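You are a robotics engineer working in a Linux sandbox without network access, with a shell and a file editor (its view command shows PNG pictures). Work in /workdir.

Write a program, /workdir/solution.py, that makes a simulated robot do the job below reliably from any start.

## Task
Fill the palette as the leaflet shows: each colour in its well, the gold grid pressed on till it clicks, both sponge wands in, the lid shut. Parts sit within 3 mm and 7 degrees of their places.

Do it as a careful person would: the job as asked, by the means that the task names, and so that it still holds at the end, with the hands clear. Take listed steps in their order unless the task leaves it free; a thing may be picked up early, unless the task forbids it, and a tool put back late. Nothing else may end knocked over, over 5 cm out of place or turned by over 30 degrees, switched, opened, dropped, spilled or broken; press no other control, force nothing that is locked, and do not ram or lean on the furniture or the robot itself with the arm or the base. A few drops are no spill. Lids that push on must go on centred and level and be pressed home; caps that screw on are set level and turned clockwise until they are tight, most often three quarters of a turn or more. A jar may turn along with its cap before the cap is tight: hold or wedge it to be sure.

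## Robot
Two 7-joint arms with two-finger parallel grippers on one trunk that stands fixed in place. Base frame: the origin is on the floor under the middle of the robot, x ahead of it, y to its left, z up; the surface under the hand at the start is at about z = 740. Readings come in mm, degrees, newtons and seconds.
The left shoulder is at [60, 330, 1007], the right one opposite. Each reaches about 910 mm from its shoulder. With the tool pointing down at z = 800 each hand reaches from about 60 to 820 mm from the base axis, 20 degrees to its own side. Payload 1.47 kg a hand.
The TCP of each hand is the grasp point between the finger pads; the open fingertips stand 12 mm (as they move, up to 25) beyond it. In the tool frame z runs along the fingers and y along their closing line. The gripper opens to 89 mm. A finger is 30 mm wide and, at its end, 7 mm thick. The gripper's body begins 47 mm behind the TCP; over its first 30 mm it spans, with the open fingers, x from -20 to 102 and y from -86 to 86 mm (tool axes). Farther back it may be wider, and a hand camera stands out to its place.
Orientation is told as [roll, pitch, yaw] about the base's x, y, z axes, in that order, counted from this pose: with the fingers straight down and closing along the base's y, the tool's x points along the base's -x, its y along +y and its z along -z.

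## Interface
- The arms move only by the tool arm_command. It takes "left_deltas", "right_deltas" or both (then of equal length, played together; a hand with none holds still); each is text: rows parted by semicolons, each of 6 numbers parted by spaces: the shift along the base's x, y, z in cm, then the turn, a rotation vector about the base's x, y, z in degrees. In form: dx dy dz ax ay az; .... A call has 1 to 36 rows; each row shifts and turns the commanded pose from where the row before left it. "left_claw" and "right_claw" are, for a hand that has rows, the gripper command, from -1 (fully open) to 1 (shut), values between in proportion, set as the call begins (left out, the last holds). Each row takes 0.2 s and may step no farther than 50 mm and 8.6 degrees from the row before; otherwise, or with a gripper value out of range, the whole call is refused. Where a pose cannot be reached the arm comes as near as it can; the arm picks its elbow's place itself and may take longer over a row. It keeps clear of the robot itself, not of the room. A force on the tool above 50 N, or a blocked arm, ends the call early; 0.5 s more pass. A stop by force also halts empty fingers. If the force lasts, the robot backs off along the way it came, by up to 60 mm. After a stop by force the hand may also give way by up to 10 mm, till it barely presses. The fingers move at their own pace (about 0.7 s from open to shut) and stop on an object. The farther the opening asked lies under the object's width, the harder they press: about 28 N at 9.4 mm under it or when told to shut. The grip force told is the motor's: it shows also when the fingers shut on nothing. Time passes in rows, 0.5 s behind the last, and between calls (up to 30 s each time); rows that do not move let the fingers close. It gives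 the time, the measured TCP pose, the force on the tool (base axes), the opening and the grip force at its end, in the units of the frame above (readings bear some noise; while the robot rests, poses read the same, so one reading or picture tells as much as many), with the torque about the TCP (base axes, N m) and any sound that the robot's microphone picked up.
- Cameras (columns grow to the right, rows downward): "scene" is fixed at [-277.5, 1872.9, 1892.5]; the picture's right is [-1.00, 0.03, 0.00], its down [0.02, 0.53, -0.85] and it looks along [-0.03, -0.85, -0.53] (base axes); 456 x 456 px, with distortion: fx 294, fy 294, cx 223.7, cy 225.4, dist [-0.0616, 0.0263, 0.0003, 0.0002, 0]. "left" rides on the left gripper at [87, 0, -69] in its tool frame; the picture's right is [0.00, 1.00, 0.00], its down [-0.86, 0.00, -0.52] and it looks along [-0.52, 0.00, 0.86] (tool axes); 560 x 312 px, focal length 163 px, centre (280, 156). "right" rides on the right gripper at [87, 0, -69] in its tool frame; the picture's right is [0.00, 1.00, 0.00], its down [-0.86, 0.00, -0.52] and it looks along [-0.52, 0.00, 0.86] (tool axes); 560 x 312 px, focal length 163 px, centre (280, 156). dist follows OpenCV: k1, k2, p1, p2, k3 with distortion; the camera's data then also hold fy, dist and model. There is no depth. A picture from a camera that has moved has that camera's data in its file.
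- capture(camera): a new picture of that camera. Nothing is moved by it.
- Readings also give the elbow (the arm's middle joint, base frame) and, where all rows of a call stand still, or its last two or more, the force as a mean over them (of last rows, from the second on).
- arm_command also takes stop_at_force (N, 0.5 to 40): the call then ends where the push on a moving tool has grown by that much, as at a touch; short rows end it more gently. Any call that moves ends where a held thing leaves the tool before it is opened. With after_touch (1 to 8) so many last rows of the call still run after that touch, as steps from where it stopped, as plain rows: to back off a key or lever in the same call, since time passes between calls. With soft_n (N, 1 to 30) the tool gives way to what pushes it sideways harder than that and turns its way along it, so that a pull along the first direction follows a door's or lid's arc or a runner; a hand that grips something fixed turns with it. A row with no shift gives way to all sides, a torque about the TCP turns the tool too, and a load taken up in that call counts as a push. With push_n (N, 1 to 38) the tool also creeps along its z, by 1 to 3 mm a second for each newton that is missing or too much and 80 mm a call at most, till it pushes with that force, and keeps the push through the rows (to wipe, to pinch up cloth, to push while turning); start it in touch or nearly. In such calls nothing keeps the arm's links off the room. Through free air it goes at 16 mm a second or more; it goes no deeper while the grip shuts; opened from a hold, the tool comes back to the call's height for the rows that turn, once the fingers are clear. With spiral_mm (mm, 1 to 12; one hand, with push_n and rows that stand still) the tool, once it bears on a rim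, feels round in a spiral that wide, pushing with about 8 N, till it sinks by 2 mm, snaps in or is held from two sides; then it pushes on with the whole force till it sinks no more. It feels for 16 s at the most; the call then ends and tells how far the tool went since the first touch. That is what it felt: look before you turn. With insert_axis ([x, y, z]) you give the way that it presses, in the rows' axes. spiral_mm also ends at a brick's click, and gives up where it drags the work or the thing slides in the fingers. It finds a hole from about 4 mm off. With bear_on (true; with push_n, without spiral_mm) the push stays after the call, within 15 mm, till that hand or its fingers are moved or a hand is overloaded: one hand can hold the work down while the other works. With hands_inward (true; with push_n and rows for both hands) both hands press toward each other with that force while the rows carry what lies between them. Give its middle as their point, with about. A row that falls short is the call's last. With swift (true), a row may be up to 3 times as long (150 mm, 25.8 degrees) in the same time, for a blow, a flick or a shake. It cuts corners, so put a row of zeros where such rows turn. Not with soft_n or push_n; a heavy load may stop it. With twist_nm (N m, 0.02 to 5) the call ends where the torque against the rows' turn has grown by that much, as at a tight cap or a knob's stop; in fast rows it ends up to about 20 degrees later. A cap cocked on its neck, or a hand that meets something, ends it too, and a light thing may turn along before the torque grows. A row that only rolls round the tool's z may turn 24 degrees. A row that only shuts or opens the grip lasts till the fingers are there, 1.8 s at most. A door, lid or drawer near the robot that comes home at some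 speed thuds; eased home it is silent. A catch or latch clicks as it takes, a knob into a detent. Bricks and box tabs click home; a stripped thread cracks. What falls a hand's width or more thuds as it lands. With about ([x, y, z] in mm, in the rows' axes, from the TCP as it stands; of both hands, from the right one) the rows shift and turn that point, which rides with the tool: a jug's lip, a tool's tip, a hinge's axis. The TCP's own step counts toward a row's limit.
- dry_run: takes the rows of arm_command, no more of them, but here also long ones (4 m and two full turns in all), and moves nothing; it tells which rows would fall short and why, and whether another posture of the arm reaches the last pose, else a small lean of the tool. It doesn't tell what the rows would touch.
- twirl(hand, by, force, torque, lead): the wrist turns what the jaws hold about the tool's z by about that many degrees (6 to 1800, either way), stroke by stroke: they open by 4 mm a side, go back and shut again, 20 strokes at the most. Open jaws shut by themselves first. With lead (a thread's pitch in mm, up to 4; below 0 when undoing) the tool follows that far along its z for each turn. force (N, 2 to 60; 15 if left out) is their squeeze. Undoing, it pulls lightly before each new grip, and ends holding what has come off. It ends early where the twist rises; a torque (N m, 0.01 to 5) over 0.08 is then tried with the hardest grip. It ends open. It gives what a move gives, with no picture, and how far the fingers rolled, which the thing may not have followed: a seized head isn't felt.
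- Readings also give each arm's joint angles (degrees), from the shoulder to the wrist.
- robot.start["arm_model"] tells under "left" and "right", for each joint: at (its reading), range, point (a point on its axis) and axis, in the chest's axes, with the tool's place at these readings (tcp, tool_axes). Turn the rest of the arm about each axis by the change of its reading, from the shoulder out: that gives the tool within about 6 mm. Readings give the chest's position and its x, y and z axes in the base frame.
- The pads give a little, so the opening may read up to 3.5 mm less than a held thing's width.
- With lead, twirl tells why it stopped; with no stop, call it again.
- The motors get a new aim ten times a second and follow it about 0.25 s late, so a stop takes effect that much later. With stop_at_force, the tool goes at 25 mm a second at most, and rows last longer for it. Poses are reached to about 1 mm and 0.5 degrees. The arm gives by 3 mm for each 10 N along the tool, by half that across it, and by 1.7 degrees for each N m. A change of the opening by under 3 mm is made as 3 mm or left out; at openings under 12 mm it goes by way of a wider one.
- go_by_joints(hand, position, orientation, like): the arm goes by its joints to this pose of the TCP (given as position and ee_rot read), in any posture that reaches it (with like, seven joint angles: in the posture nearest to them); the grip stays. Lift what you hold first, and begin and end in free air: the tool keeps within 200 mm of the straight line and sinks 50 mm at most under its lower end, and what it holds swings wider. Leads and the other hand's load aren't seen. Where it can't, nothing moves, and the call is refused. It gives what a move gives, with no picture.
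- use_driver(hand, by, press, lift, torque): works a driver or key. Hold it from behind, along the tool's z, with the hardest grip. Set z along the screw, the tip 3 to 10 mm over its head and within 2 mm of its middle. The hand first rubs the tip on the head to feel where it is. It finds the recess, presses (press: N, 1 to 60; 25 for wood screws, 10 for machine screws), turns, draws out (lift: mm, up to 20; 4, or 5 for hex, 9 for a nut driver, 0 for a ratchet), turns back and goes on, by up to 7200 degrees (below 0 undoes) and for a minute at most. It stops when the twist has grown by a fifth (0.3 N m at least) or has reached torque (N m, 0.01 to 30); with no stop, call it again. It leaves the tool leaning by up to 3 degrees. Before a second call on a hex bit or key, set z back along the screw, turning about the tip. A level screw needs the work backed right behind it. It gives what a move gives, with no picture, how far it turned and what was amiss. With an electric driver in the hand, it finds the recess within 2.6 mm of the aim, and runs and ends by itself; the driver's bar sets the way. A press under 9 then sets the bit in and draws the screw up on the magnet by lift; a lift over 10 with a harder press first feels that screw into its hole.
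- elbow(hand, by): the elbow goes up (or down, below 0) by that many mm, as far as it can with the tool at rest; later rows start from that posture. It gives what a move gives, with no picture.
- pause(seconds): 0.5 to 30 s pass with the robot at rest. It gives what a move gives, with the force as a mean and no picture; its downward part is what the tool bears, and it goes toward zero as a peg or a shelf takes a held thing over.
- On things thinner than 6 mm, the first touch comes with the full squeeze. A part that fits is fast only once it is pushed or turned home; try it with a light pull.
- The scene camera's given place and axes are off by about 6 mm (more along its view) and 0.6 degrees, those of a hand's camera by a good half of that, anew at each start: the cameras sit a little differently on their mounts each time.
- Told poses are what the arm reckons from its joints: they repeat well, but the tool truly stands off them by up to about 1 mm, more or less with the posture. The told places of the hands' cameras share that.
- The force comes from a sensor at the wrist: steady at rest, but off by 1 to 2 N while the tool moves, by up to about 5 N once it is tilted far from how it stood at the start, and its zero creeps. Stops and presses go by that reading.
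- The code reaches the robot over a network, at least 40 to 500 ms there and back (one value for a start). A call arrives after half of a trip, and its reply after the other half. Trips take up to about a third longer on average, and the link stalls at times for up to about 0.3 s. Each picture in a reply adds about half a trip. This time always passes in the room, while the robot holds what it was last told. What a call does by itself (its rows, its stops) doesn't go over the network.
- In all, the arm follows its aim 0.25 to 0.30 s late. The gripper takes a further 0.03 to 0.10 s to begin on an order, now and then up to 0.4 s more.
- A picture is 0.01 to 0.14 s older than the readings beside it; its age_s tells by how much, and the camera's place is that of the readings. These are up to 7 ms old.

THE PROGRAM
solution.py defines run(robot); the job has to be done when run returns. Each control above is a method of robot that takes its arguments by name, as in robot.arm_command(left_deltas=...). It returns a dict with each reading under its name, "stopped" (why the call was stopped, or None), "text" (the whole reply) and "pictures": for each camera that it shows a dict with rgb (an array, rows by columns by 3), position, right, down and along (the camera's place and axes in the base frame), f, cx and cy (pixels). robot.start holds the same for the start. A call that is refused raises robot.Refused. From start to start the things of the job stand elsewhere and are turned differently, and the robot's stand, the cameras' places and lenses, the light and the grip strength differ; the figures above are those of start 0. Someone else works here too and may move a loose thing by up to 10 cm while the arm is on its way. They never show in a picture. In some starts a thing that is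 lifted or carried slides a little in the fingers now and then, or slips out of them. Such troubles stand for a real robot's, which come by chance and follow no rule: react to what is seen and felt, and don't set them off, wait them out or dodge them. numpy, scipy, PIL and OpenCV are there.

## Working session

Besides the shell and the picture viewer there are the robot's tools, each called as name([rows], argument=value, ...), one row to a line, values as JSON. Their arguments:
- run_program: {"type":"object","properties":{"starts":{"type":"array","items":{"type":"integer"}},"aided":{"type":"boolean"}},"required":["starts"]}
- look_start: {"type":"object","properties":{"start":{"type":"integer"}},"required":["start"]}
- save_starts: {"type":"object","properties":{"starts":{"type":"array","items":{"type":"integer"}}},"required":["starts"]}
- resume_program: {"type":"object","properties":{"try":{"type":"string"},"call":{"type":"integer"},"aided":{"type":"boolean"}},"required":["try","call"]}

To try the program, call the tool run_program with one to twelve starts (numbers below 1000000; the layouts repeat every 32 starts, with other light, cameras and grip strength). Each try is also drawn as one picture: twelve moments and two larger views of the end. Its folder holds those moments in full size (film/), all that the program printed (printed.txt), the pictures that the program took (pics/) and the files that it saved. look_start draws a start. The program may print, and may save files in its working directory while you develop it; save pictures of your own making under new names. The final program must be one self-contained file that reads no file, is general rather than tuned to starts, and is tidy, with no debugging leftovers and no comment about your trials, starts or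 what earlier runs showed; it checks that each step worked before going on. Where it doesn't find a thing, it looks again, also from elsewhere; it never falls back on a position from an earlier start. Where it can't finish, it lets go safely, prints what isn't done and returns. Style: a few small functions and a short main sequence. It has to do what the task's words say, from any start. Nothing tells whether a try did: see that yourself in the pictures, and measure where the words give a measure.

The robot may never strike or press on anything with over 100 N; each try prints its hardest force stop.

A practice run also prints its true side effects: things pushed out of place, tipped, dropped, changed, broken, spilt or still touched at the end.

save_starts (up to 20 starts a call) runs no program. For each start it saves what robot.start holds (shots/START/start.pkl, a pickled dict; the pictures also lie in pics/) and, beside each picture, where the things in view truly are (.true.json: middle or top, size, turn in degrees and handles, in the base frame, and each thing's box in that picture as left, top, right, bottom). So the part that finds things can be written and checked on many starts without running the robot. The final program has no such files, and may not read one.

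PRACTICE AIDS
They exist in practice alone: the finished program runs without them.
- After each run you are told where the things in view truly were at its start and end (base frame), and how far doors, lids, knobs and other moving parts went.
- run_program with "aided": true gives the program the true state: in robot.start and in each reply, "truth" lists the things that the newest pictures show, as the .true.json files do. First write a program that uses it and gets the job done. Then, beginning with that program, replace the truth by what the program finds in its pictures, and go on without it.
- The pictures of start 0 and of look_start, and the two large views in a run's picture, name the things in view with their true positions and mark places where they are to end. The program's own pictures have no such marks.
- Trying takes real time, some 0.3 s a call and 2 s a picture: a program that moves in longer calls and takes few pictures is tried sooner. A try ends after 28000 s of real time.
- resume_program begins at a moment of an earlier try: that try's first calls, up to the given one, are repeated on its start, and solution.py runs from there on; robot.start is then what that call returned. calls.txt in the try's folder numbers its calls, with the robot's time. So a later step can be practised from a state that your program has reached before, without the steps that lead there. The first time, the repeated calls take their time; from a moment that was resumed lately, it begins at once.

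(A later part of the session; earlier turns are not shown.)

```bash
cd /workdir && sed -n 1,420p core.py
```

```text
"""Fills an eye shadow palette: nine colour pans, the gold grid, two sponge wands, then the lid.

Lengths are in mm and angles in degrees. A pose of a hand is (x, y, z, yaw, lean about x,
lean about y); a place of a thing is (x, y, z of its top, yaw), and its lean if it has one.
The case's axes start on its top in the middle well, with x toward the hinge.
"""
import itertools
from contextlib import suppress
from functools import partial
from typing import NamedTuple

import cv2
import numpy as np
from scipy.ndimage import gaussian_filter1d
from scipy.optimize import least_squares
from scipy.spatial.transform import Rotation

DOWN = np.diag([-1.0, 1.0, -1.0])
SHOULDERS = {"left": np.array([60.0, 330.0, 1007.0]), "right": np.array([60.0, -330.0, 1007.0])}
TABLE = 740.0
CASE_TOP = TABLE + 12
PAN_HEIGHT = 8.0
PITCH = 38.0
OPEN = 89.0
HINGE = np.array([65.5, 0.0, 10.0])
LID_LENGTH = 165.0
LID_OPEN, LID_UPRIGHT = 112.0, 81.0


class Trouble(Exception):
    """A step went wrong and may be tried anew; the message says what."""


class Stuck(Exception):
    """The job can't be finished; the message says why."""


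# ---- Geometry and cameras ----

def turn(*vector):
    return Rotation.from_rotvec(vector, degrees=True).as_matrix()


def dot(first, second):
    return (first * second).sum(-1, keepdims=True)


def unit(vectors):
    return vectors / np.linalg.norm(vectors, axis=-1, keepdims=True)


def wrap(angle, period=360.0):
    return (angle + period / 2) % period - period / 2


def at(place, x=0.0, y=0.0, z=0.0):
    """The point that lies at x, y, z in the axes of a place."""
    return place[:3] + turn(0, 0, place[3]) @ (x, y, z)


def make_pose(point, yaw, lean=(0.0, 0.0)):
    return np.array([*point[:3], yaw, *lean[:2]], float)


def axes_of(pose):
    """The tool's axes at one pose or at many."""
    angles = np.reshape(pose, (-1, 6))[:, [4, 5, 3]]
    lean, yaw = (Rotation.from_rotvec(angles * part, degrees=True) for part in ((1, 1, 0), (0, 0, 1)))
    return ((lean * yaw).as_matrix() @ DOWN).reshape(*np.shape(pose)[:-1], 3, 3)


def tip_of(opening):
    """How far the fingertips stand beyond the TCP."""
    return np.interp(opening, (0, 8, 28, 36, 45, 60, 89), (24.7, 25.2, 25.4, 24.8, 24.0, 21.4, 12.9))


def hand_blocks(opening):
    """The hand as blocks (x from, to, y from, to, z from, to) in the tool's axes."""
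    half, tip = opening / 2, tip_of(opening)
    finger = [(-15, 15, half, half + width, tip - back, tip - front)
              for width, front, back in ((8, 0, 12), (12, 12, 38), (19, 38, 54), (32, 54, 62), (46, 62, 105))]
    mirrored = [(a, b, -d, -c, e, f) for a, b, c, d, e, f in finger]
    body = [(-25, 25, -53, 53, -85, -47), (-37, 37, -53, 53, -135, -85), (-55, -35, -17, 17, -120, -80),
            (20, 108, -17, 17, -100, -64), (-41, 41, -24, 24, -290, -135), (-24, 24, -41, 41, -290, -135)]
    return np.array(finger + mirrored + body, float)


class View:
    """A picture of a hand's camera, with the geometry to measure in it."""

    def __init__(self, picture, tcp, tool, opening, mount=np.zeros(6)):
        self.rgb = np.asarray(picture["rgb"], np.float32)
        self.told = np.array(picture["position"], float)
        self.told_axes = np.array([picture["right"], picture["down"], picture["along"]], float).T
        self.focal, self.middle = picture["f"], np.array([picture["cx"], picture["cy"]]) - 0.5
        self.tcp, self.tool, self.opening = tcp, tool, opening
        self.set_mount(mount)
        self.free = self.beside_hand()
        bench = self.bench_colour() + 8
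        self.tone, self.ceiling = np.log((self.rgb + 8) / bench), np.log(255 / bench)

    def set_mount(self, mount):
        """Corrects the camera's told place by a shift and a turn in its own axes."""
        self.eye = self.told + self.told_axes @ mount[:3]
        self.axes = self.told_axes @ turn(*mount[3:])

    def project(self, points):
        local = (points - self.eye) @ self.axes
        return self.middle + self.focal * local[..., :2] / np.maximum(local[..., 2:], 1e-3)

    def lift(self, pixels, height):
        """Where the rays through pixels meet a level plane."""
        flat = (np.asarray(pixels, float) - self.middle) / self.focal
        rays = np.concatenate([flat, np.ones_like(flat[..., :1])], -1) @ self.axes.T
        return self.eye + rays * (height - self.eye[2]) / np.minimum(rays[..., 2:], -1e-3)

    def beside_hand(self):
        """1 in the pixels that the hand does not hide, else 0."""
        free = np.ones(self.rgb.shape[:2], np.uint8)
        for block in hand_blocks(self.opening)[:11]:
            corners = np.array(list(itertools.product(*block.reshape(3, 2))))
            pixels = self.project(self.tcp + corners @ self.tool.T)
            cv2.fillConvexPoly(free, cv2.convexHull(pixels.round().astype(np.int32)), 0)
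        return free

    def rays(self):
        """For each pixel, the way from the camera to the bench."""
        return self.lift(np.stack(np.indices(self.free.shape)[::-1], -1), TABLE) - self.eye

    def blank(self, boxes):
        """Takes the pixels that show any of the boxes out of sight."""
        rays = self.rays()
        for middle, axes, half in boxes:
            faces = (middle - self.eye) @ axes + np.outer((-1, 1), half + 4)
            crossings = faces[:, None, None] / (rays @ axes + 1e-9)
            enter, leave = crossings.min(0).max(-1), crossings.max(0).min(-1)
            self.free[np.maximum(enter, 0) < np.minimum(leave, 1)] = 0

    def bench_colour(self):
        """The colour of the bare bench: the commonest tint among the lighter pixels that show it."""
        near = (self.free > 0) & (np.linalg.norm(self.rays(), axis=-1) < 2.2 * (self.eye[2] - TABLE) + 60)
        colours = self.rgb[::3, ::3][near[::3, ::3]]
        colours = colours[colours.sum(1) > 0.6 * np.percentile(colours.sum(1), 80)]
        logs = np.log(colours + 8)
        tints = logs - logs.mean(1, keepdims=True)
        apart = np.linalg.norm(tints - np.median(tints, 0), axis=1)
        return np.median(colours[apart <= np.median(apart)], 0)

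    def sample(self, points, marks=None):
        """The tones (log colour against the bench's) or other marks at a mesh of points, and which are in sight."""
        pixels = self.project(points).astype(np.float32)
        values = cv2.remap(self.tone if marks is None else np.float32(marks), pixels, None, cv2.INTER_LINEAR)
        seen = cv2.remap(self.free, pixels, None, cv2.INTER_NEAREST) > 0
        return values, seen & ((points - self.eye) @ self.axes[:, 2] > 5)

    def dazzled_at(self, points):
        """Whether all of a mesh of points is so bright that its colour is lost."""
        tones, seen = self.sample(points)
        return bool(np.all(seen & ((tones - self.ceiling).mean(-1) > -0.05)))


def mesh(place, half_x, half_y, step):
    """Level points round a place, x along the rows' count and y along the columns'."""
    x, y = np.meshgrid(np.arange(-half_x, half_x + step / 2, step), np.arange(-half_y, half_y + step / 2, step),
                       indexing="ij")
    return place[:3] + np.stack([x, y, 0 * x], -1) @ turn(0, 0, place[3]).T


# ---- Finding things in pictures ----

DARKNESS, GOLDNESS = np.full(3, -1 / 3), np.array([0.6, 0.4, -1.0])


def merged(views, marks, points):
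    """One map of the marks of several views, at a mesh of points. The nearest view counts most."""
    total, count = 0, 1e-9
    for view, own in zip(views, marks):
        values, seen = view.sample(points, own)
        weight = seen * (100 / np.linalg.norm(points - view.eye, axis=-1)) ** 4
        total, count = total + weight * values, count + weight
    return np.float32(total / count)


def best_match(marks, points, pattern, yaws, reach=132, allowed=True):
    """How well, and at which place, a pattern fits a map of marks best.

    The pattern is a function of x and y. It gives masks, each above 0 where the marks should be high.
    """
    step = np.linalg.norm(points[1, 0] - points[0, 0])
    best = (-np.inf, None)
    for yaw in yaws:
        local = mesh(np.array([0, 0, 0, -yaw]), reach, reach, step)
        fits = [cv2.filter2D(marks, -1, np.float32(mask / np.abs(mask).sum()), borderType=cv2.BORDER_CONSTANT)
                for mask in pattern(local[..., 0], local[..., 1])]
        fit = allowed * (np.min(fits, 0) + np.mean(fits, 0)) / 2
        if fit.max() > best[0]:
            best = (fit.max(), np.array([*points[np.unravel_index(fit.argmax(), fit.shape)], yaw]))
    return best


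def case_pattern(x, y):
    outside = np.maximum(np.abs(x + 16.5) - 77.5, np.abs(y) - 61)
    return [(outside < 0) - 1.0 * ((outside > 6) & (outside < 34))]


def spot_case(views):
    """Roughly where the black case's middle well is, or None."""
    points = mesh(np.array([540, 0, CASE_TOP, 0]), 360, 480, 3)
    dark = merged(views, [np.sign(view.tone @ DARKNESS - 0.65) for view in views], points)
    fit, place = best_match(dark, points, case_pattern, range(-20, 21, 4))
    return place if fit > 0.6 else None


# The pans' tones in the leaflet's order: row by row from the hinge, each row from left to right.
COLOURS = {"cream": (0.22, 0.16, 0.01), "yellow": (0.30, 0.12, -1.03), "orange": (0.25, -0.39, -1.03),
           "pink": (0.30, -0.16, -0.01), "red": (0.03, -1.10, -0.98), "brown": (-0.48, -0.83, -1.00),
           "green": (-0.78, -0.19, -0.69), "blue": (-0.95, -0.58, 0.03), "purple": (-0.35, -0.80, -0.14)}
SHADES = {**COLOURS, "bench": (0, 0, 0), "black": (-1.1, -1.12, -1.11), "gold": (0.1, -0.13, -0.76),
          "handle": (0.06, -0.56, -0.30)}


def unlikeness(tones, shade, ceiling):
    """How far tones are from a shade, seen directly or through the clear lid.

    Brightness counts little, and a channel at the camera's ceiling may truly be any higher.
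    """
    weights, sound = np.float32(np.eye(3) - 0.28), np.float32(tones < ceiling)
    shares, nearest = sound / np.maximum(sound.sum(-1, keepdims=True), 1), np.inf
    for veil in (0, 0.36, 0.52):
        misses = tones - np.float32(np.log((1 - veil) * np.exp(shade) + veil * np.array([0.84, 0.77, 0.76])))
        misses += (1 - sound) * np.maximum(dot(misses, shares) - misses, 0)
        nearest = np.minimum(nearest, np.linalg.norm(misses @ weights, axis=-1))
    return nearest


def likeness(view, name):
    """From -1 to 1: how much nearer a view's tones are to one shade than to any other."""
    own = unlikeness(view.tone, SHADES[name], view.ceiling)
    other = np.min([unlikeness(view.tone, shade, view.ceiling) for key, shade in SHADES.items() if key != name], 0)
    return (other - own) / np.maximum(other + own, 0.1)


def greyness(tones):
    """High on light grey things like a pan's back, low on dark and coloured ones."""
    return np.clip(tones.mean(-1) - np.ptp(tones, axis=-1), -0.5, 0.25)


def name_of(tone, ceiling):
    """The pan colour that a tone is, or None."""
    misses = {name: unlikeness(tone, shade, ceiling) for name, shade in {**COLOURS, None: (0, 0, 0)}.items()}
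    name = min(misses, key=misses.get)
    return name if misses[name] < 0.15 else None


def in_local(place, points):
    return (points[..., :3] - place[:3]) @ turn(0, 0, place[3])


def on_bench(case, point):
    """Whether a point is in the working space between the bench's edge, the wall, the bottles and the leaflet."""
    x, y, _ = np.moveaxis(in_local(case, point), -1, 0)
    return (x > -255) & (x < 215) & (y > -410) & (y < 345)


def fit_pan(view, guess, colour):
    """The place of a pan of this colour that covers the guessed point, or None."""
    points = mesh(np.array([*guess[:3], 0]), 32, 32, 0.5)
    tones, seen = view.sample(points)
    offsets = (points - guess[:3]) @ (1, 1j, 0)
    core, ring = seen & (np.abs(offsets) < 6), seen & (np.abs(np.abs(offsets) - 22) < 2)
    if not (core.any() and ring.any()):
        return None
    tints = np.exp(tones) - np.exp(tones).mean(-1, keepdims=True)
    inside, outside = np.median(tints[core], 0), np.median(tints[ring], 0)
    if np.linalg.norm(inside) <= 1.2 * np.linalg.norm(outside):
        return None
    cover = (tints - outside) @ (inside - outside) / np.sum((inside - outside) ** 2)
    patches = cv2.connectedComponents(np.uint8(cv2.GaussianBlur(cover, (0, 0), 1) > 0.5))[1]
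    patch = (patches == np.median(patches[core])) & (patches > 0)
    if not 500 < patch.sum() / 4 < 900 or seen[patch].mean() < 0.97:
        return None
    middle = offsets[patch].mean()
    if abs(middle) > 7 or name_of(np.median(tones[np.abs(offsets - middle) < 7], 0), view.ceiling) != colour:
        return None
    spokes = offsets[patch] - middle
    oblong, square = (np.sum(spokes ** power) / np.sum(np.abs(spokes) ** power) for power in (2, 4))
    if abs(oblong) > 0.16 or abs(square) < 0.2:
        return None
    return np.array([guess[0] + middle.real, guess[1] + middle.imag, guess[2], np.angle(-square, deg=True) / 4])


def find_pans(view, case, colours=COLOURS, height=TABLE + PAN_HEIGHT):
    """The pans that a view shows whole, by colour."""
    smooth, found = cv2.GaussianBlur(view.tone, (0, 0), 0.8), {}
    bare = unlikeness(smooth, (0, 0, 0), view.ceiling)
    for colour in colours:
        alike = view.free & (unlikeness(smooth, COLOURS[colour], view.ceiling) < np.minimum(bare, 0.16))
        alike = cv2.morphologyEx(alike, cv2.MORPH_OPEN, np.ones((3, 3)))
        _, _, sizes, middles = cv2.connectedComponentsWithStats(alike)
        for index in np.argsort(-sizes[1:, cv2.CC_STAT_AREA]) + 1:
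            guess = view.lift(middles[index], height)
            if on_bench(case, guess) and np.linalg.norm(guess - view.eye) < 480:
                place = fit_pan(view, guess, colour)
                if place is not None:
                    found[colour] = place
                    break
    return found


def calibrate(views, sightings):
    """Finds how the camera really sits on its hand, from pans that several of its views show."""
    names = sorted({colour for found in sightings for colour in found})
    pixels = [{colour: view.project(place[:3]) for colour, place in found.items()}
              for view, found in zip(views, sightings)]

    def misses(unknowns):
        spots = dict(zip(names, unknowns[6:].reshape(-1, 2)))
        result = [unknowns[:3] / 12, unknowns[3:6] / 1.5]
        for view, found in zip(views, pixels):
            view.set_mount(unknowns[:6])
            result += [view.project(np.r_[spots[colour], TABLE + PAN_HEIGHT]) - found[colour] for colour in found]
        return np.concatenate(result)

    spots = [np.median([found[colour][:2] for found in sightings if colour in found], 0) for colour in names]
    mount = least_squares(misses, np.r_[np.zeros(6), np.ravel(spots)], loss="cauchy", f_scale=0.5).x[:6]
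    for view in views:
        view.set_mount(mount)
    return mount


def edge_marks(x, y, z=0.0, sides="+x -x +y -y"):
    """Points along some sides of a level rectangle, each with its outward direction."""
    marks = []
    for side in sides.split():
        sign, spans = float(side[0] + "1"), (x, y) if side[1] == "x" else (y, x)
        for run in np.arange(spans[1][0] + 4, spans[1][1] - 3.9, 3.0):
            mark = np.array([[spans[0][int(sign > 0)], run, z], [sign, 0, 0]])
            marks.append((mark if side[1] == "x" else mark[:, [1, 0, 2]]).ravel())
    return np.array(marks)


WELLS = [(x, y) for x in (PITCH, 0, -PITCH) for y in (PITCH, 0, -PITCH)]
CASE_EDGES = np.vstack([edge_marks((-56, 61), (-61.1, 61.1), 0, "+y -y"), edge_marks((-91, -61), (-61, 61), 8, "+y -y")]
                       + [edge_marks((-56, 60.9), span, 0, "+x") for span in ((-62, -44), (-33, 33), (44, 62))])
OPENING_EDGES = edge_marks((-15.2, 15.2), (-15.2, 15.2)) * (1, 1, 1, -1, -1, 1)
GRID_EDGES = np.vstack([edge_marks((-61, 61), (-61, 61))] + [OPENING_EDGES + (*well, 0, 0, 0, 0) for well in WELLS])


def edge_shifts(view, pose, edges, quality, span):
    """How far out a view shows each edge mark of a thing at a pose, and how that changes with the pose."""
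    axes, offsets = axes_of(pose) @ DOWN, np.arange(-span, span + 0.1, 0.25)
    arms, normals = edges[:, :3] @ axes.T, edges[:, 3:] @ axes.T
    rays = pose[:3] + arms - view.eye
    tones, seen = view.sample(pose[:3] + arms[:, None] + normals[:, None] * offsets[:, None])
    fall = -gaussian_filter1d(np.exp(tones) @ quality, 2, axis=1, order=1, mode="nearest")
    peak = np.maximum(fall - 0.6 * fall.max(1, keepdims=True), 1e-9)
    shifts = np.where(fall.max(1) > 0.006, peak @ offsets / peak.sum(1), 50)
    pulls = normals - axes[:, 2] * dot(normals, rays) / dot(axes[:, 2], rays)
    usable = seen.all(1) & (dot(normals, rays)[:, 0] > 0)
    return shifts[usable], np.c_[pulls, np.radians(np.cross(arms, pulls))[:, [2, 0, 1]]][usable]


def fit_edges(views, place, edges, quality, level=True):
    """Refines a place by those of a thing's top edges that stand against what lies behind it, or gives None.

    The quality weighs red, green and blue so that it is higher on the thing. For a thing that need not be level,
    the height is fitted too and the lean is added to the place.
    """
    pose, free = make_pose(place, place[3]), [0, 1, 3] if level else list(range(6))
    for span in (5.0, 5.0, 2.5) if level else (8.0, 6.0, 5.0, 4.0, 2.5):
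        shifts, rates = map(np.concatenate, zip(*(edge_shifts(view, pose, edges, quality, span) for view in views)))
        rates, change = rates[:, free], np.zeros(len(free))
        for scale in (4, 2, 1, 0.6, 0.6):
            weighted = rates.T / (1 + ((shifts - rates @ change) / scale) ** 2)
            change = np.linalg.solve(weighted @ rates + 0.01 * np.eye(len(free)), weighted @ shifts)
        pose[free] += change
    agreed = np.abs(shifts - rates @ change) < 1.2
    firm = np.linalg.eigvalsh(rates[agreed].T @ rates[agreed])[0] > 2.5
    return pose[:free[-1] + 1] if firm and agreed.mean() > 0.55 else None


def grid_pattern(x, y):
    outside = np.maximum(np.abs(x), np.abs(y)) - 61
    hole = np.maximum(np.abs(wrap(x, PITCH)), np.abs(wrap(y, PITCH)))
    return [(outside < 0) * ((hole > 15) - 1.0 * (hole < 10)) - 0.5 * ((outside > 8) & (outside < 16))]


def find_grid(views, case, height=TABLE + 8):
    """The place of the gold grid if it lies level, or None."""
    points = mesh(np.array([*at(case, -20, -30)[:2], height - 3, 0]), 270, 400, 2.5)
    gold = merged(views, [np.sign(view.tone @ GOLDNESS - 0.3) for view in views], points)
    fit, place = best_match(gold, points, grid_pattern, range(0, 90, 4))
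    if fit < 0.3:
        return None
    place[2] = height
    nearest = sorted(views, key=lambda view: np.linalg.norm(view.eye - place[:3]))[:3]
    return fit_edges(nearest, place, GRID_EDGES, GOLDNESS)


def oblong_pattern(half_x, half_y):
    """A pattern with one mask for each side of a rectangle: a band inside it against a band outside."""
    def pattern(x, y):
        sides = ((x, y, half_x, half_y), (-x, y, half_x, half_y), (y, x, half_y, half_x), (-y, x, half_y, half_x))
        for out, run, half, span in sides:
            inner, outer = ((np.abs(run) < span - 1) & (out > low) & (out < high)
                            for low, high in ((max(half - 7.5, 1 - half), half - 1), (half + 0.5, half + 3.5)))
            yield inner / inner.sum() - outer / outer.sum()
    return pattern


def sweep(views, marks, near, allowed, pattern, reach, yaws, least, rise=2):
    """The place round a point where a pattern fits best, at whichever height the views agree on it, or None."""
    meshes = (mesh(np.array([*near[:2], height, 0]), reach + 120, reach + 120, rise / 2)
              for height in np.arange(TABLE + 4, TABLE + 31, rise))
    fit, place = max((best_match(merged(views, marks, points), points, pattern, yaws, reach, allowed(points))
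                      for points in meshes), key=lambda match: match[0])
    return place if fit > least else None


def find_upright(views, marks, near, allowed):
```

```bash
cd /workdir && sed -n 421,830p core.py
```

```text
    """The place of a pan that stands or leans on its edge, with x the way that its colour faces, or None."""
    points = mesh(np.array([*near[:2], TABLE + 16, 0]), 120, 120, 1)
    shown = [cv2.blur(np.float32(merged([view], [own], points) > 0.3), (15, 15)) for view, own in zip(views, marks)]
    total = sum(shown) * allowed(points)
    if total.max() < 0.6:
        return None
    best = np.unravel_index(total.argmax(), total.shape)
    facing = sum(area[best] * unit(view.eye - points[best]) for view, area in zip(views, shown))
    return np.array([*points[best][:2], TABLE + 28, np.degrees(np.arctan2(facing[1], facing[0]))])


def pinkness(tones):
    """About 1 on a wand's handle and 0 on grey, white and gold things."""
    return np.clip(np.exp(tones) @ (1.0, -1.9, 0.9) / 0.65, 0, 1)


def fit_wand(view, guess):
    """The place of the wand whose handle passes the guessed point, with its axis as the place's z, or None."""
    points = mesh(np.array([*guess[:3], 0]), 46, 46, 0.5)
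    tones, seen = view.sample(points)
    offsets, pink = (points - guess[:3]) @ (1, 1j, 0), cv2.GaussianBlur(np.float32(pinkness(tones)), (0, 0), 1)
    best = np.where(np.abs(offsets) < 5, pink, 0)
    patches = cv2.connectedComponents(np.uint8(pink > 0.5 * best.max()))[1]
    patch = patches == patches.flat[best.argmax()]
    middle = offsets[patch].mean()
    heading = np.exp(0.5j * np.angle(np.sum((offsets[patch] - middle) ** 2)))
    spokes = (offsets[patch] - middle) / heading
    length, width = 12 ** 0.5 * spokes.real.std(), 12 ** 0.5 * spokes.imag.std()
    if best.max() < 0.3 or not (47 < length < 62 and width < 12) or seen[patch].mean() < 0.97:
        return None
    slant = (guess[:3] - view.eye) @ (1, 1j, 0) / heading / (view.eye[2] - guess[2])
    middle -= (2.5 * slant.real + 1j * slant.imag) * heading
    return np.array([guess[0] + middle.real, guess[1] + middle.imag, guess[2], np.angle(heading, deg=True)])


def find_wands(view, case, height=TABLE + 15):
    alike = view.free & (unlikeness(cv2.GaussianBlur(view.tone, (0, 0), 0.6), SHADES["handle"], view.ceiling) < 0.16)
    _, _, sizes, middles = cv2.connectedComponentsWithStats(alike)
    found = []
    for guess in view.lift(middles[1:][sizes[1:, cv2.CC_STAT_AREA] > 12], height):
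        place = fit_wand(view, guess) if on_bench(case, guess) and np.linalg.norm(guess - view.eye) < 420 else None
        if place is not None and all(np.linalg.norm(place[:2] - other[:2]) > 4 for other in found):
            found.append(place)
    return found


def find_leaflet(views, case):
    """The middle of the leaflet's foot, where the bench meets its white paper."""
    best = (-np.inf, None)
    for yaw in case[3] + np.arange(-8, 9, 2):
        points = mesh(np.array([*at(case, 230, 0, -12), yaw]), 50, 140, 2)
        rise = 0
        for view in views:
            tones, seen = view.sample(points)
            rise += np.clip(gaussian_filter1d(tones[..., 0], 1.5, axis=0, order=1), -0.05, 0.05) * (seen & seen[::-1])
        rise = rise.mean(1)
        if rise.max() > best[0]:
            best = (rise.max(), np.array([*points[rise.argmax(), 70], yaw]))
    return best[1]


def colour_ends(view, point, direction, half_width):
    """How far from a point, in a direction, the coloured face under it ends. None if it is not coloured."""
    runs, across = np.arange(-9, 9.1, 0.25), np.linspace(-half_width, half_width, 9)
    tones, _ = view.sample(point + runs[:, None, None] * direction + across[:, None] * view.tool[:, 1])
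    tints = (np.exp(tones) - np.exp(tones).mean(-1, keepdims=True)).mean(1)
    inside = tints[:12].mean(0)
    if np.linalg.norm(inside) < 0.03:
        return None
    fall = -gaussian_filter1d(tints @ inside, 2, order=1, mode="nearest")
    peak = np.maximum(fall - 0.6 * fall.max(), 1e-12)
    return peak @ runs / peak.sum()


def lid_edge(case, angle, y=0.0):
    return at(case, *HINGE + turn(0, angle, 0) @ (-LID_LENGTH, y, 0))


def lid_angle(view, case):
    """How far the lid stands open, by the gold tab in the middle of its edge. None if the tab is not in sight."""
    angles, across = np.arange(60, 125, 0.5), np.arange(-42, 43, 4)
    tones, seen = view.sample(np.array([[lid_edge(case, angle, y) for y in across] for angle in angles]))
    gold = np.clip(tones @ GOLDNESS, 0, 0.7)
    tab, rim = ((gold * seen)[:, part].sum(1) / (seen[:, part].sum(1) + 1)
                for part in (abs(across) < 20, abs(across) > 24))
    fit = gaussian_filter1d(tab - rim, 1.5)
    return angles[fit.argmax()] if fit.max() > 0.1 else None


# ---- Moving the arms ----

def posture(side, poses):
    """With the elbow up: the arm's stretch, the slack left in its last joint, and its wrist's bend down and place."""
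    tool = axes_of(poses)
    fingers = tool[..., 2]
    wrist = poses[..., :3] - 247 * fingers - SHOULDERS[side]
    forearm = wrist
    for _ in range(3):
        offset = unit(forearm - fingers * dot(forearm, fingers))
        offset = offset * np.sign(dot(offset, wrist))
        line = wrist - 76 * offset
        span = np.linalg.norm(line, axis=-1, keepdims=True)
        bend = np.arccos(np.clip((span ** 2 + 351 ** 2 - 298 ** 2) / (702 * span), -1, 1)) + 0.22
        up = unit(np.array([0, 0, 1]) - line * line[..., 2:] / span ** 2)
        forearm = np.cos(bend) * line / span - np.sin(bend) * up
    roll = np.degrees(np.arctan2(dot(np.cross(tool[..., 0], offset), fingers), dot(tool[..., 0], offset)))[..., 0]
    guess = poses[..., 3] - middle_yaw(side, poses)
    crook = np.degrees(np.arcsin(-dot(fingers, np.sin(bend) * line / span + np.cos(bend) * up)))[..., 0]
    return span[..., 0], 180 - np.abs(guess + wrap(roll - guess)), crook, SHOULDERS[side] + line


def within_reach(side, poses, least_slack=8.0):
    span, slack, crook, _ = posture(side, poses)
    return (span < 642) & (span > 190) & (slack > least_slack) & (crook > -15)


def middle_yaw(side, points):
    """The yaw at which the last joint is in the middle of its range."""
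    away = points[..., :2] - SHOULDERS[side][:2]
    return np.degrees(np.arctan2(away[..., 1], away[..., 0])) + (180 if side == "left" else -180)


def for_arm(side, pose):
    """The same pose, its yaw counted so that the last joint is inside its range."""
    middle = middle_yaw(side, pose)
    return make_pose(pose, middle + wrap(pose[3] - middle), pose[4:])


def elbow_up(side, pose):
    """Rough joint angles at a pose with the fingers down."""
    sign, middle = 1 if side == "left" else -1, middle_yaw(side, pose)
    return np.array([180 - sign * middle, 10, 0, 110, 0, 60, sign * (pose[3] - middle)])


def between(start, goal, stride=40.0):
    """Poses from behind the start to the goal, each a short row from the last."""
    change = goal - start
    count = max(np.linalg.norm(change[:3]) / stride, (abs(change[3]) + np.linalg.norm(change[4:])) / 8, 1)
    return np.linspace(start, goal, int(np.ceil(count)) + 1)[1:]


def along(poses, stride=40.0):
    return np.concatenate([between(a, b, stride) for a, b in zip(poses, poses[1:])])


def block(place, x, y, z, axes=None):
    """A box as (middle, axes, half sizes), from its spans in the axes of a place."""
    axes = turn(0, 0, place[3]) @ (np.eye(3) if axes is None else axes)
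    spans = np.array([x, y, z], float)
    return place[:3] + axes @ spans.mean(1), axes, np.ptp(spans, axis=1) / 2


def gaps(poses, parts, boxes):
    """The least gap at each pose between the hand's blocks and the boxes, by separating axes."""
    poses = np.atleast_2d(poses)
    middles, frames, halves = (np.array(column) for column in zip(*boxes))
    tool = axes_of(poses)
    ours, theirs = np.broadcast_arrays(tool.swapaxes(1, 2)[:, None], frames.swapaxes(1, 2)[None])
    crossed = unit(np.cross(ours[:, :, :, None], theirs[:, :, None]).reshape(*ours.shape[:2], 9, 3) + 1e-9)
    lines = np.concatenate([ours, theirs, crossed], 2)
    in_tool = lines @ tool[:, None]
    spans = parts.reshape(-1, 3, 2)
    apart = in_tool @ spans.mean(2).T + lines @ (poses[:, None, :3] - middles)[..., None]
    widths = np.abs(in_tool) @ np.ptp(spans, axis=2).T / 2 + np.abs(lines @ frames) @ halves[..., None]
    return (np.abs(apart) - widths).max(2).min((1, 2))


def wrist_gaps(side, poses, boxes):
    """The least gap at each pose between the wrist, taken as a ball, and the boxes."""
    wrist = posture(side, poses)[3]
    outside = [np.maximum(np.abs((wrist - middle) @ axes) - half, 0) for middle, axes, half in boxes]
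    return np.linalg.norm(outside, axis=-1).min(0) - 56


class Arm:
    """The joints of an arm, to foresee where its elbow goes."""

    def __init__(self, start, side):
        model, chest = start["arm_model"][side], np.array(start["chest axes"]).T
        self.zero, self.ranges = np.array(model["at"]), np.array(model["range"])
        self.points = np.array([*model["point"], model["tcp"]]) @ chest.T + start["chest position"]
        self.lines = unit(np.array(model["axis"]) @ chest.T)
        self.tool = chest @ np.array(model["tool_axes"]).T
        self.elbow_bound = -np.inf

    def forward(self, joints):
        """A point and the direction of each joint's axis, the TCP as the last point, and the tool's axes."""
        points, lines, tool = self.points.copy(), self.lines.copy(), self.tool
        swings = Rotation.from_rotvec(self.lines * (joints - self.zero)[:, None], degrees=True).as_matrix()
        for index in reversed(range(7)):
            points[index:] = points[index] + (points[index:] - points[index]) @ swings[index].T
            lines[index:], tool = lines[index:] @ swings[index].T, swings[index] @ tool
        return points, lines, tool

    def solve(self, joints, pose, third=None):
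        """The joints at a pose nearby, reached with the least motion or with a given angle of the third."""
        goal = axes_of(pose)
        for _ in range(3 if third is None else 14):
            points, lines, tool = self.forward(joints)
            rates = np.vstack([np.cross(lines, points[7] - points[:7]).T, lines.T])
            miss = np.r_[pose[:3] - points[7], Rotation.from_matrix(goal @ tool.T).as_rotvec()]
            if third is not None:
                rates = np.vstack([rates, np.eye(7)[2]])
                miss = np.r_[miss, np.clip(np.radians(third - joints[2]), -0.2, 0.2)]
            joints = joints + np.degrees(np.clip(np.linalg.lstsq(rates, miss, rcond=None)[0], -0.5, 0.5))
        return joints

    def good_for(self, joints, poses):
        """Through how many of the poses the joints stay in their ranges and the elbow up and off the wall."""
        for count, pose in enumerate(poses):
            joints = self.solve(joints, pose)
            inside = np.all((joints > self.ranges[:, 0] + 3) & (joints < self.ranges[:, 1] - 3))
            if not inside or abs(joints[2]) > 50 or self.forward(joints)[0][3, 1] < self.elbow_bound:
                return count
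        return len(poses)


class Hand:
    """One arm with its gripper and camera."""

    def __init__(self, robot, side):
        self.robot, self.side, self.reply = robot, side, robot.start
        self.arm = Arm(robot.start, side)
        self.mount = np.zeros(6)
        self.load = None
        self.sounds = ""
        self.aim = self.pose()

    def read(self, name):
        return np.array(self.reply[f"{self.side}_{name}"], float)

    def opening(self):
        return float(self.read("grip_width"))

    def tool(self):
        return Rotation.from_euler("xyz", self.read("ee_rot"), degrees=True).as_matrix() @ DOWN

    def pose(self):
        """The measured pose, its yaw counted on through whole turns as the last joint tells."""
        point, tool = self.read("position"), self.tool()
        sideways = np.cross((0, 0, -1), tool[:, 2])
        lean = unit(sideways + 1e-12) * np.degrees(np.arcsin(np.linalg.norm(sideways)))
        level = turn(*-lean) @ tool
        guess = middle_yaw(self.side, point) + (1 if self.side == "left" else -1) * self.read("joint angles")[6]
        return make_pose(point, guess + wrap(np.degrees(np.arctan2(-level[0, 1], level[1, 1])) - guess), lean)

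    def holds(self):
        """Whether the fingers have a load, and it keeps them apart."""
        return self.load is not None and self.opening() > self.load[0].least_width

    def blocks(self, opening=None):
        return hand_blocks(self.opening() if opening is None else opening)

    def room(self, poses, boxes, opening=None):
        """The least gap at each pose between the boxes and the hand with its load, opened as now or as given."""
        room = gaps(poses, np.vstack([self.blocks(), self.blocks(opening)]), boxes)
        room = np.minimum(room, wrist_gaps(self.side, poses, boxes))
        if self.load is None:
            return room
        part, grip = self.load
        twist, blocks = part.load(grip)
        return np.minimum(room, gaps(np.add(poses, (0, 0, 0, twist, 0, 0)), blocks, boxes))

    def rows(self, poses):
        poses = np.array([self.aim, *poses])
        axes = axes_of(poses)
        turns = Rotation.from_matrix(axes[1:] @ axes[:-1].swapaxes(1, 2)).as_rotvec(degrees=True)
        rows = np.hstack([np.diff(poses[:, :3], axis=0) / 10, turns])
        return {f"{self.side}_deltas": "; ".join(" ".join(f"{value:.4f}" for value in row) for row in rows)}

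    def play(self, poses, opening=None, **options):
        """One call of the arm. Tells whether it was stopped."""
        if opening is not None:
            options[f"{self.side}_claw"] = float(np.clip(1 - opening / 44.5, -1, 1))
        try:
            self.reply = self.robot.arm_command(**self.rows(poses), **options)
        except self.robot.Refused as refusal:
            raise Trouble(f"a move of the {self.side} hand was refused: {refusal}") from refusal
        self.sounds += str(self.reply.get("heard", ""))
        miss = self.pose() - poses[-1]
        arrived = not self.reply["stopped"] and np.abs(miss).max() < 2.5
        self.aim = poses[-1] + 0.25 * miss if arrived else self.pose()
        return bool(self.reply["stopped"])

    def follow(self, goals, opening=None, stride=40.0):
        """Goes through the goals in straight lines, and on again where the arm fell short."""
        poses = list(along([self.aim, *goals], stride))
        setbacks = 0
        while poses:
            part, poses = poses[:34], poses[34:]
            if self.play([*part, part[-1]], opening):
                raise Trouble(f"the {self.side} hand was {self.reply['stopped'].split(';')[0]}")
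            if self.load and not self.holds():
                raise Trouble(f"the {self.load[0].name} has slipped out")
            if np.abs(self.aim - part[-1]).max() > 2.5:
                setbacks += 1
                if setbacks > 3:
                    raise Trouble(f"the {self.side} hand fell short of a pose")
                nearest = np.argmin([np.linalg.norm(pose - self.aim) for pose in part])
                poses = [*between(self.aim, part[nearest], stride), *part[nearest + 1:], *poses]

    def settle(self, goal):
        """Goes to a pose nearby as exactly as the arm can."""
        self.follow([goal], stride=12.0)
        for _ in range(2):
            miss = goal - self.pose()
            if np.abs(miss[:4]).max() > 0.45:
                self.play([self.aim + miss] * 2)

    def touch(self, goal, force=3.0):
        """Creeps down toward the goal. Tells whether something was touched first; the hand then rests on it."""
        stride = max(1.5, np.linalg.norm((goal - self.aim)[:3]) / 35)
        touched = self.play(between(self.aim, goal, stride), stop_at_force=force)
        if touched:
            self.play([self.aim - (0, 0, 1.2, 0, 0, 0)])
        return touched

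    def draw_back(self, distance):
        """Backs off along the fingers."""
        self.follow([self.aim - (*distance * self.tool()[:, 2], 0, 0, 0)], stride=12.0)

    def grip(self, opening):
        self.play([self.aim] * 3, opening)
        return self.opening()

    def good_for(self, poses):
        return self.arm.good_for(self.read("joint angles"), poses)

    def swivel(self, poses):
        """Swings the elbow, with the tool at rest in free air, to suit the poses that come next."""
        rough = elbow_up(self.side, self.aim) if np.linalg.norm(self.aim[4:]) < 10 else self.read("joint angles")
        postures = [self.arm.solve(rough, self.aim, third) for third in (0, -12, 12, -25, 25, -40, 40)]
        joints = max(postures, key=lambda joints: self.arm.good_for(joints, [self.aim, *poses]))
        try:
            self.reply = self.robot.go_by_joints(hand=self.side, position=self.read("position").tolist(),
                                                 orientation=self.read("ee_rot").tolist(), like=joints.tolist())
        except self.robot.Refused:
            return
        self.aim = self.pose()

    def prepare(self, goals):
        """Swings the elbow beforehand if it would come to an end on the way through the goals."""
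        poses = along([self.aim, *goals], 15.0)
        if self.good_for(poses) < len(poses):
            self.swivel(poses)

    def view_of(self, reply):
        return View(reply["pictures"][self.side], self.read("position"), self.tool(), self.opening(), self.mount)

    def look(self):
        return self.view_of(self.robot.capture(camera=self.side))


# ---- The parts ----

HOVER, CLEARANCE = 34.0, 15.0
FLAT, ASKEW, FACE_DOWN, UPRIGHT = "flat", "askew", "face down", "upright"


class Grip(NamedTuple):
    """A way to hold a part: where it sits in the tool's axes, the tool's yaw against the part's,
    the tool's lean about its closing line (tilt) and across it (roll), and how awkward all this is."""
    anchor: np.ndarray
    twist: float
    tilt: float = 0.0
    roll: float = 0.0
    cost: float = 0.0

    def pose(self, side, place, rise=0.0):
        """The hand's pose at the part's place, or drawn back from there till it is so much higher."""
        upright = turn(0, 0, place[3] + self.twist)
        lean = upright @ (self.roll, self.tilt, 0) + np.r_[place[4:], 0, 0, 0][:3]
        pose = make_pose(place, place[3] + self.twist, lean)
        pose[:3] += upright @ (rise * np.tan(np.radians(self.tilt)), 0, rise) - axes_of(pose) @ self.anchor
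        return for_arm(side, pose)


def at_fingertips(width, depth, tilt=0.0, aside=4.0):
    """Where a point sits in the tool's axes when the fingertips' lowest edge is at a depth under it."""
    return np.array([-15 * np.sign(tilt), 0, tip_of(width)]) + turn(0, -tilt, 0) @ (aside * np.sign(tilt), 0, -depth)


class Part:
    """A loose part. Its place is None while it is held or lost.

    Its home is given in the case's axes, and so is the lowest level to which the fingertips may bring it there.
    Each kind tells its spans and symmetry; the tool's yaws to take it and to seat it (twists, seat_twists);
    the fingers' openings (approach, squeeze, width, release); its height when laid out (found_at);
    how far over its home it may be let go (seat_play), and how far off that it may seem to sit (leeway).
    """
    centred_axes = [1]

    def __init__(self, name, home, lowest=-2.0):
        self.name, self.home, self.lowest = name, home, lowest
        self.place, self.lie, self.seated = None, FLAT, False
        self.lost_at, self.searches = None, 0
        self.least_width = (self.squeeze + self.width) / 2

    def lose(self, near):
        self.place, self.seated, self.lost_at, self.searches = None, False, near[:3], 0

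    def found(self, place, lie=FLAT):
        """Takes note of a place whose height was measured. Tells whether there is one."""
        if place is not None:
            bench_height = TABLE - self.spans[2][0]
            level = place[2] < bench_height + 2.5 and np.linalg.norm(place[4:]) < 2
            self.place = np.array([*place[:2], bench_height, place[3]]) if level else place
            self.lie = ASKEW if lie == FLAT and not level else lie
        return place is not None
```

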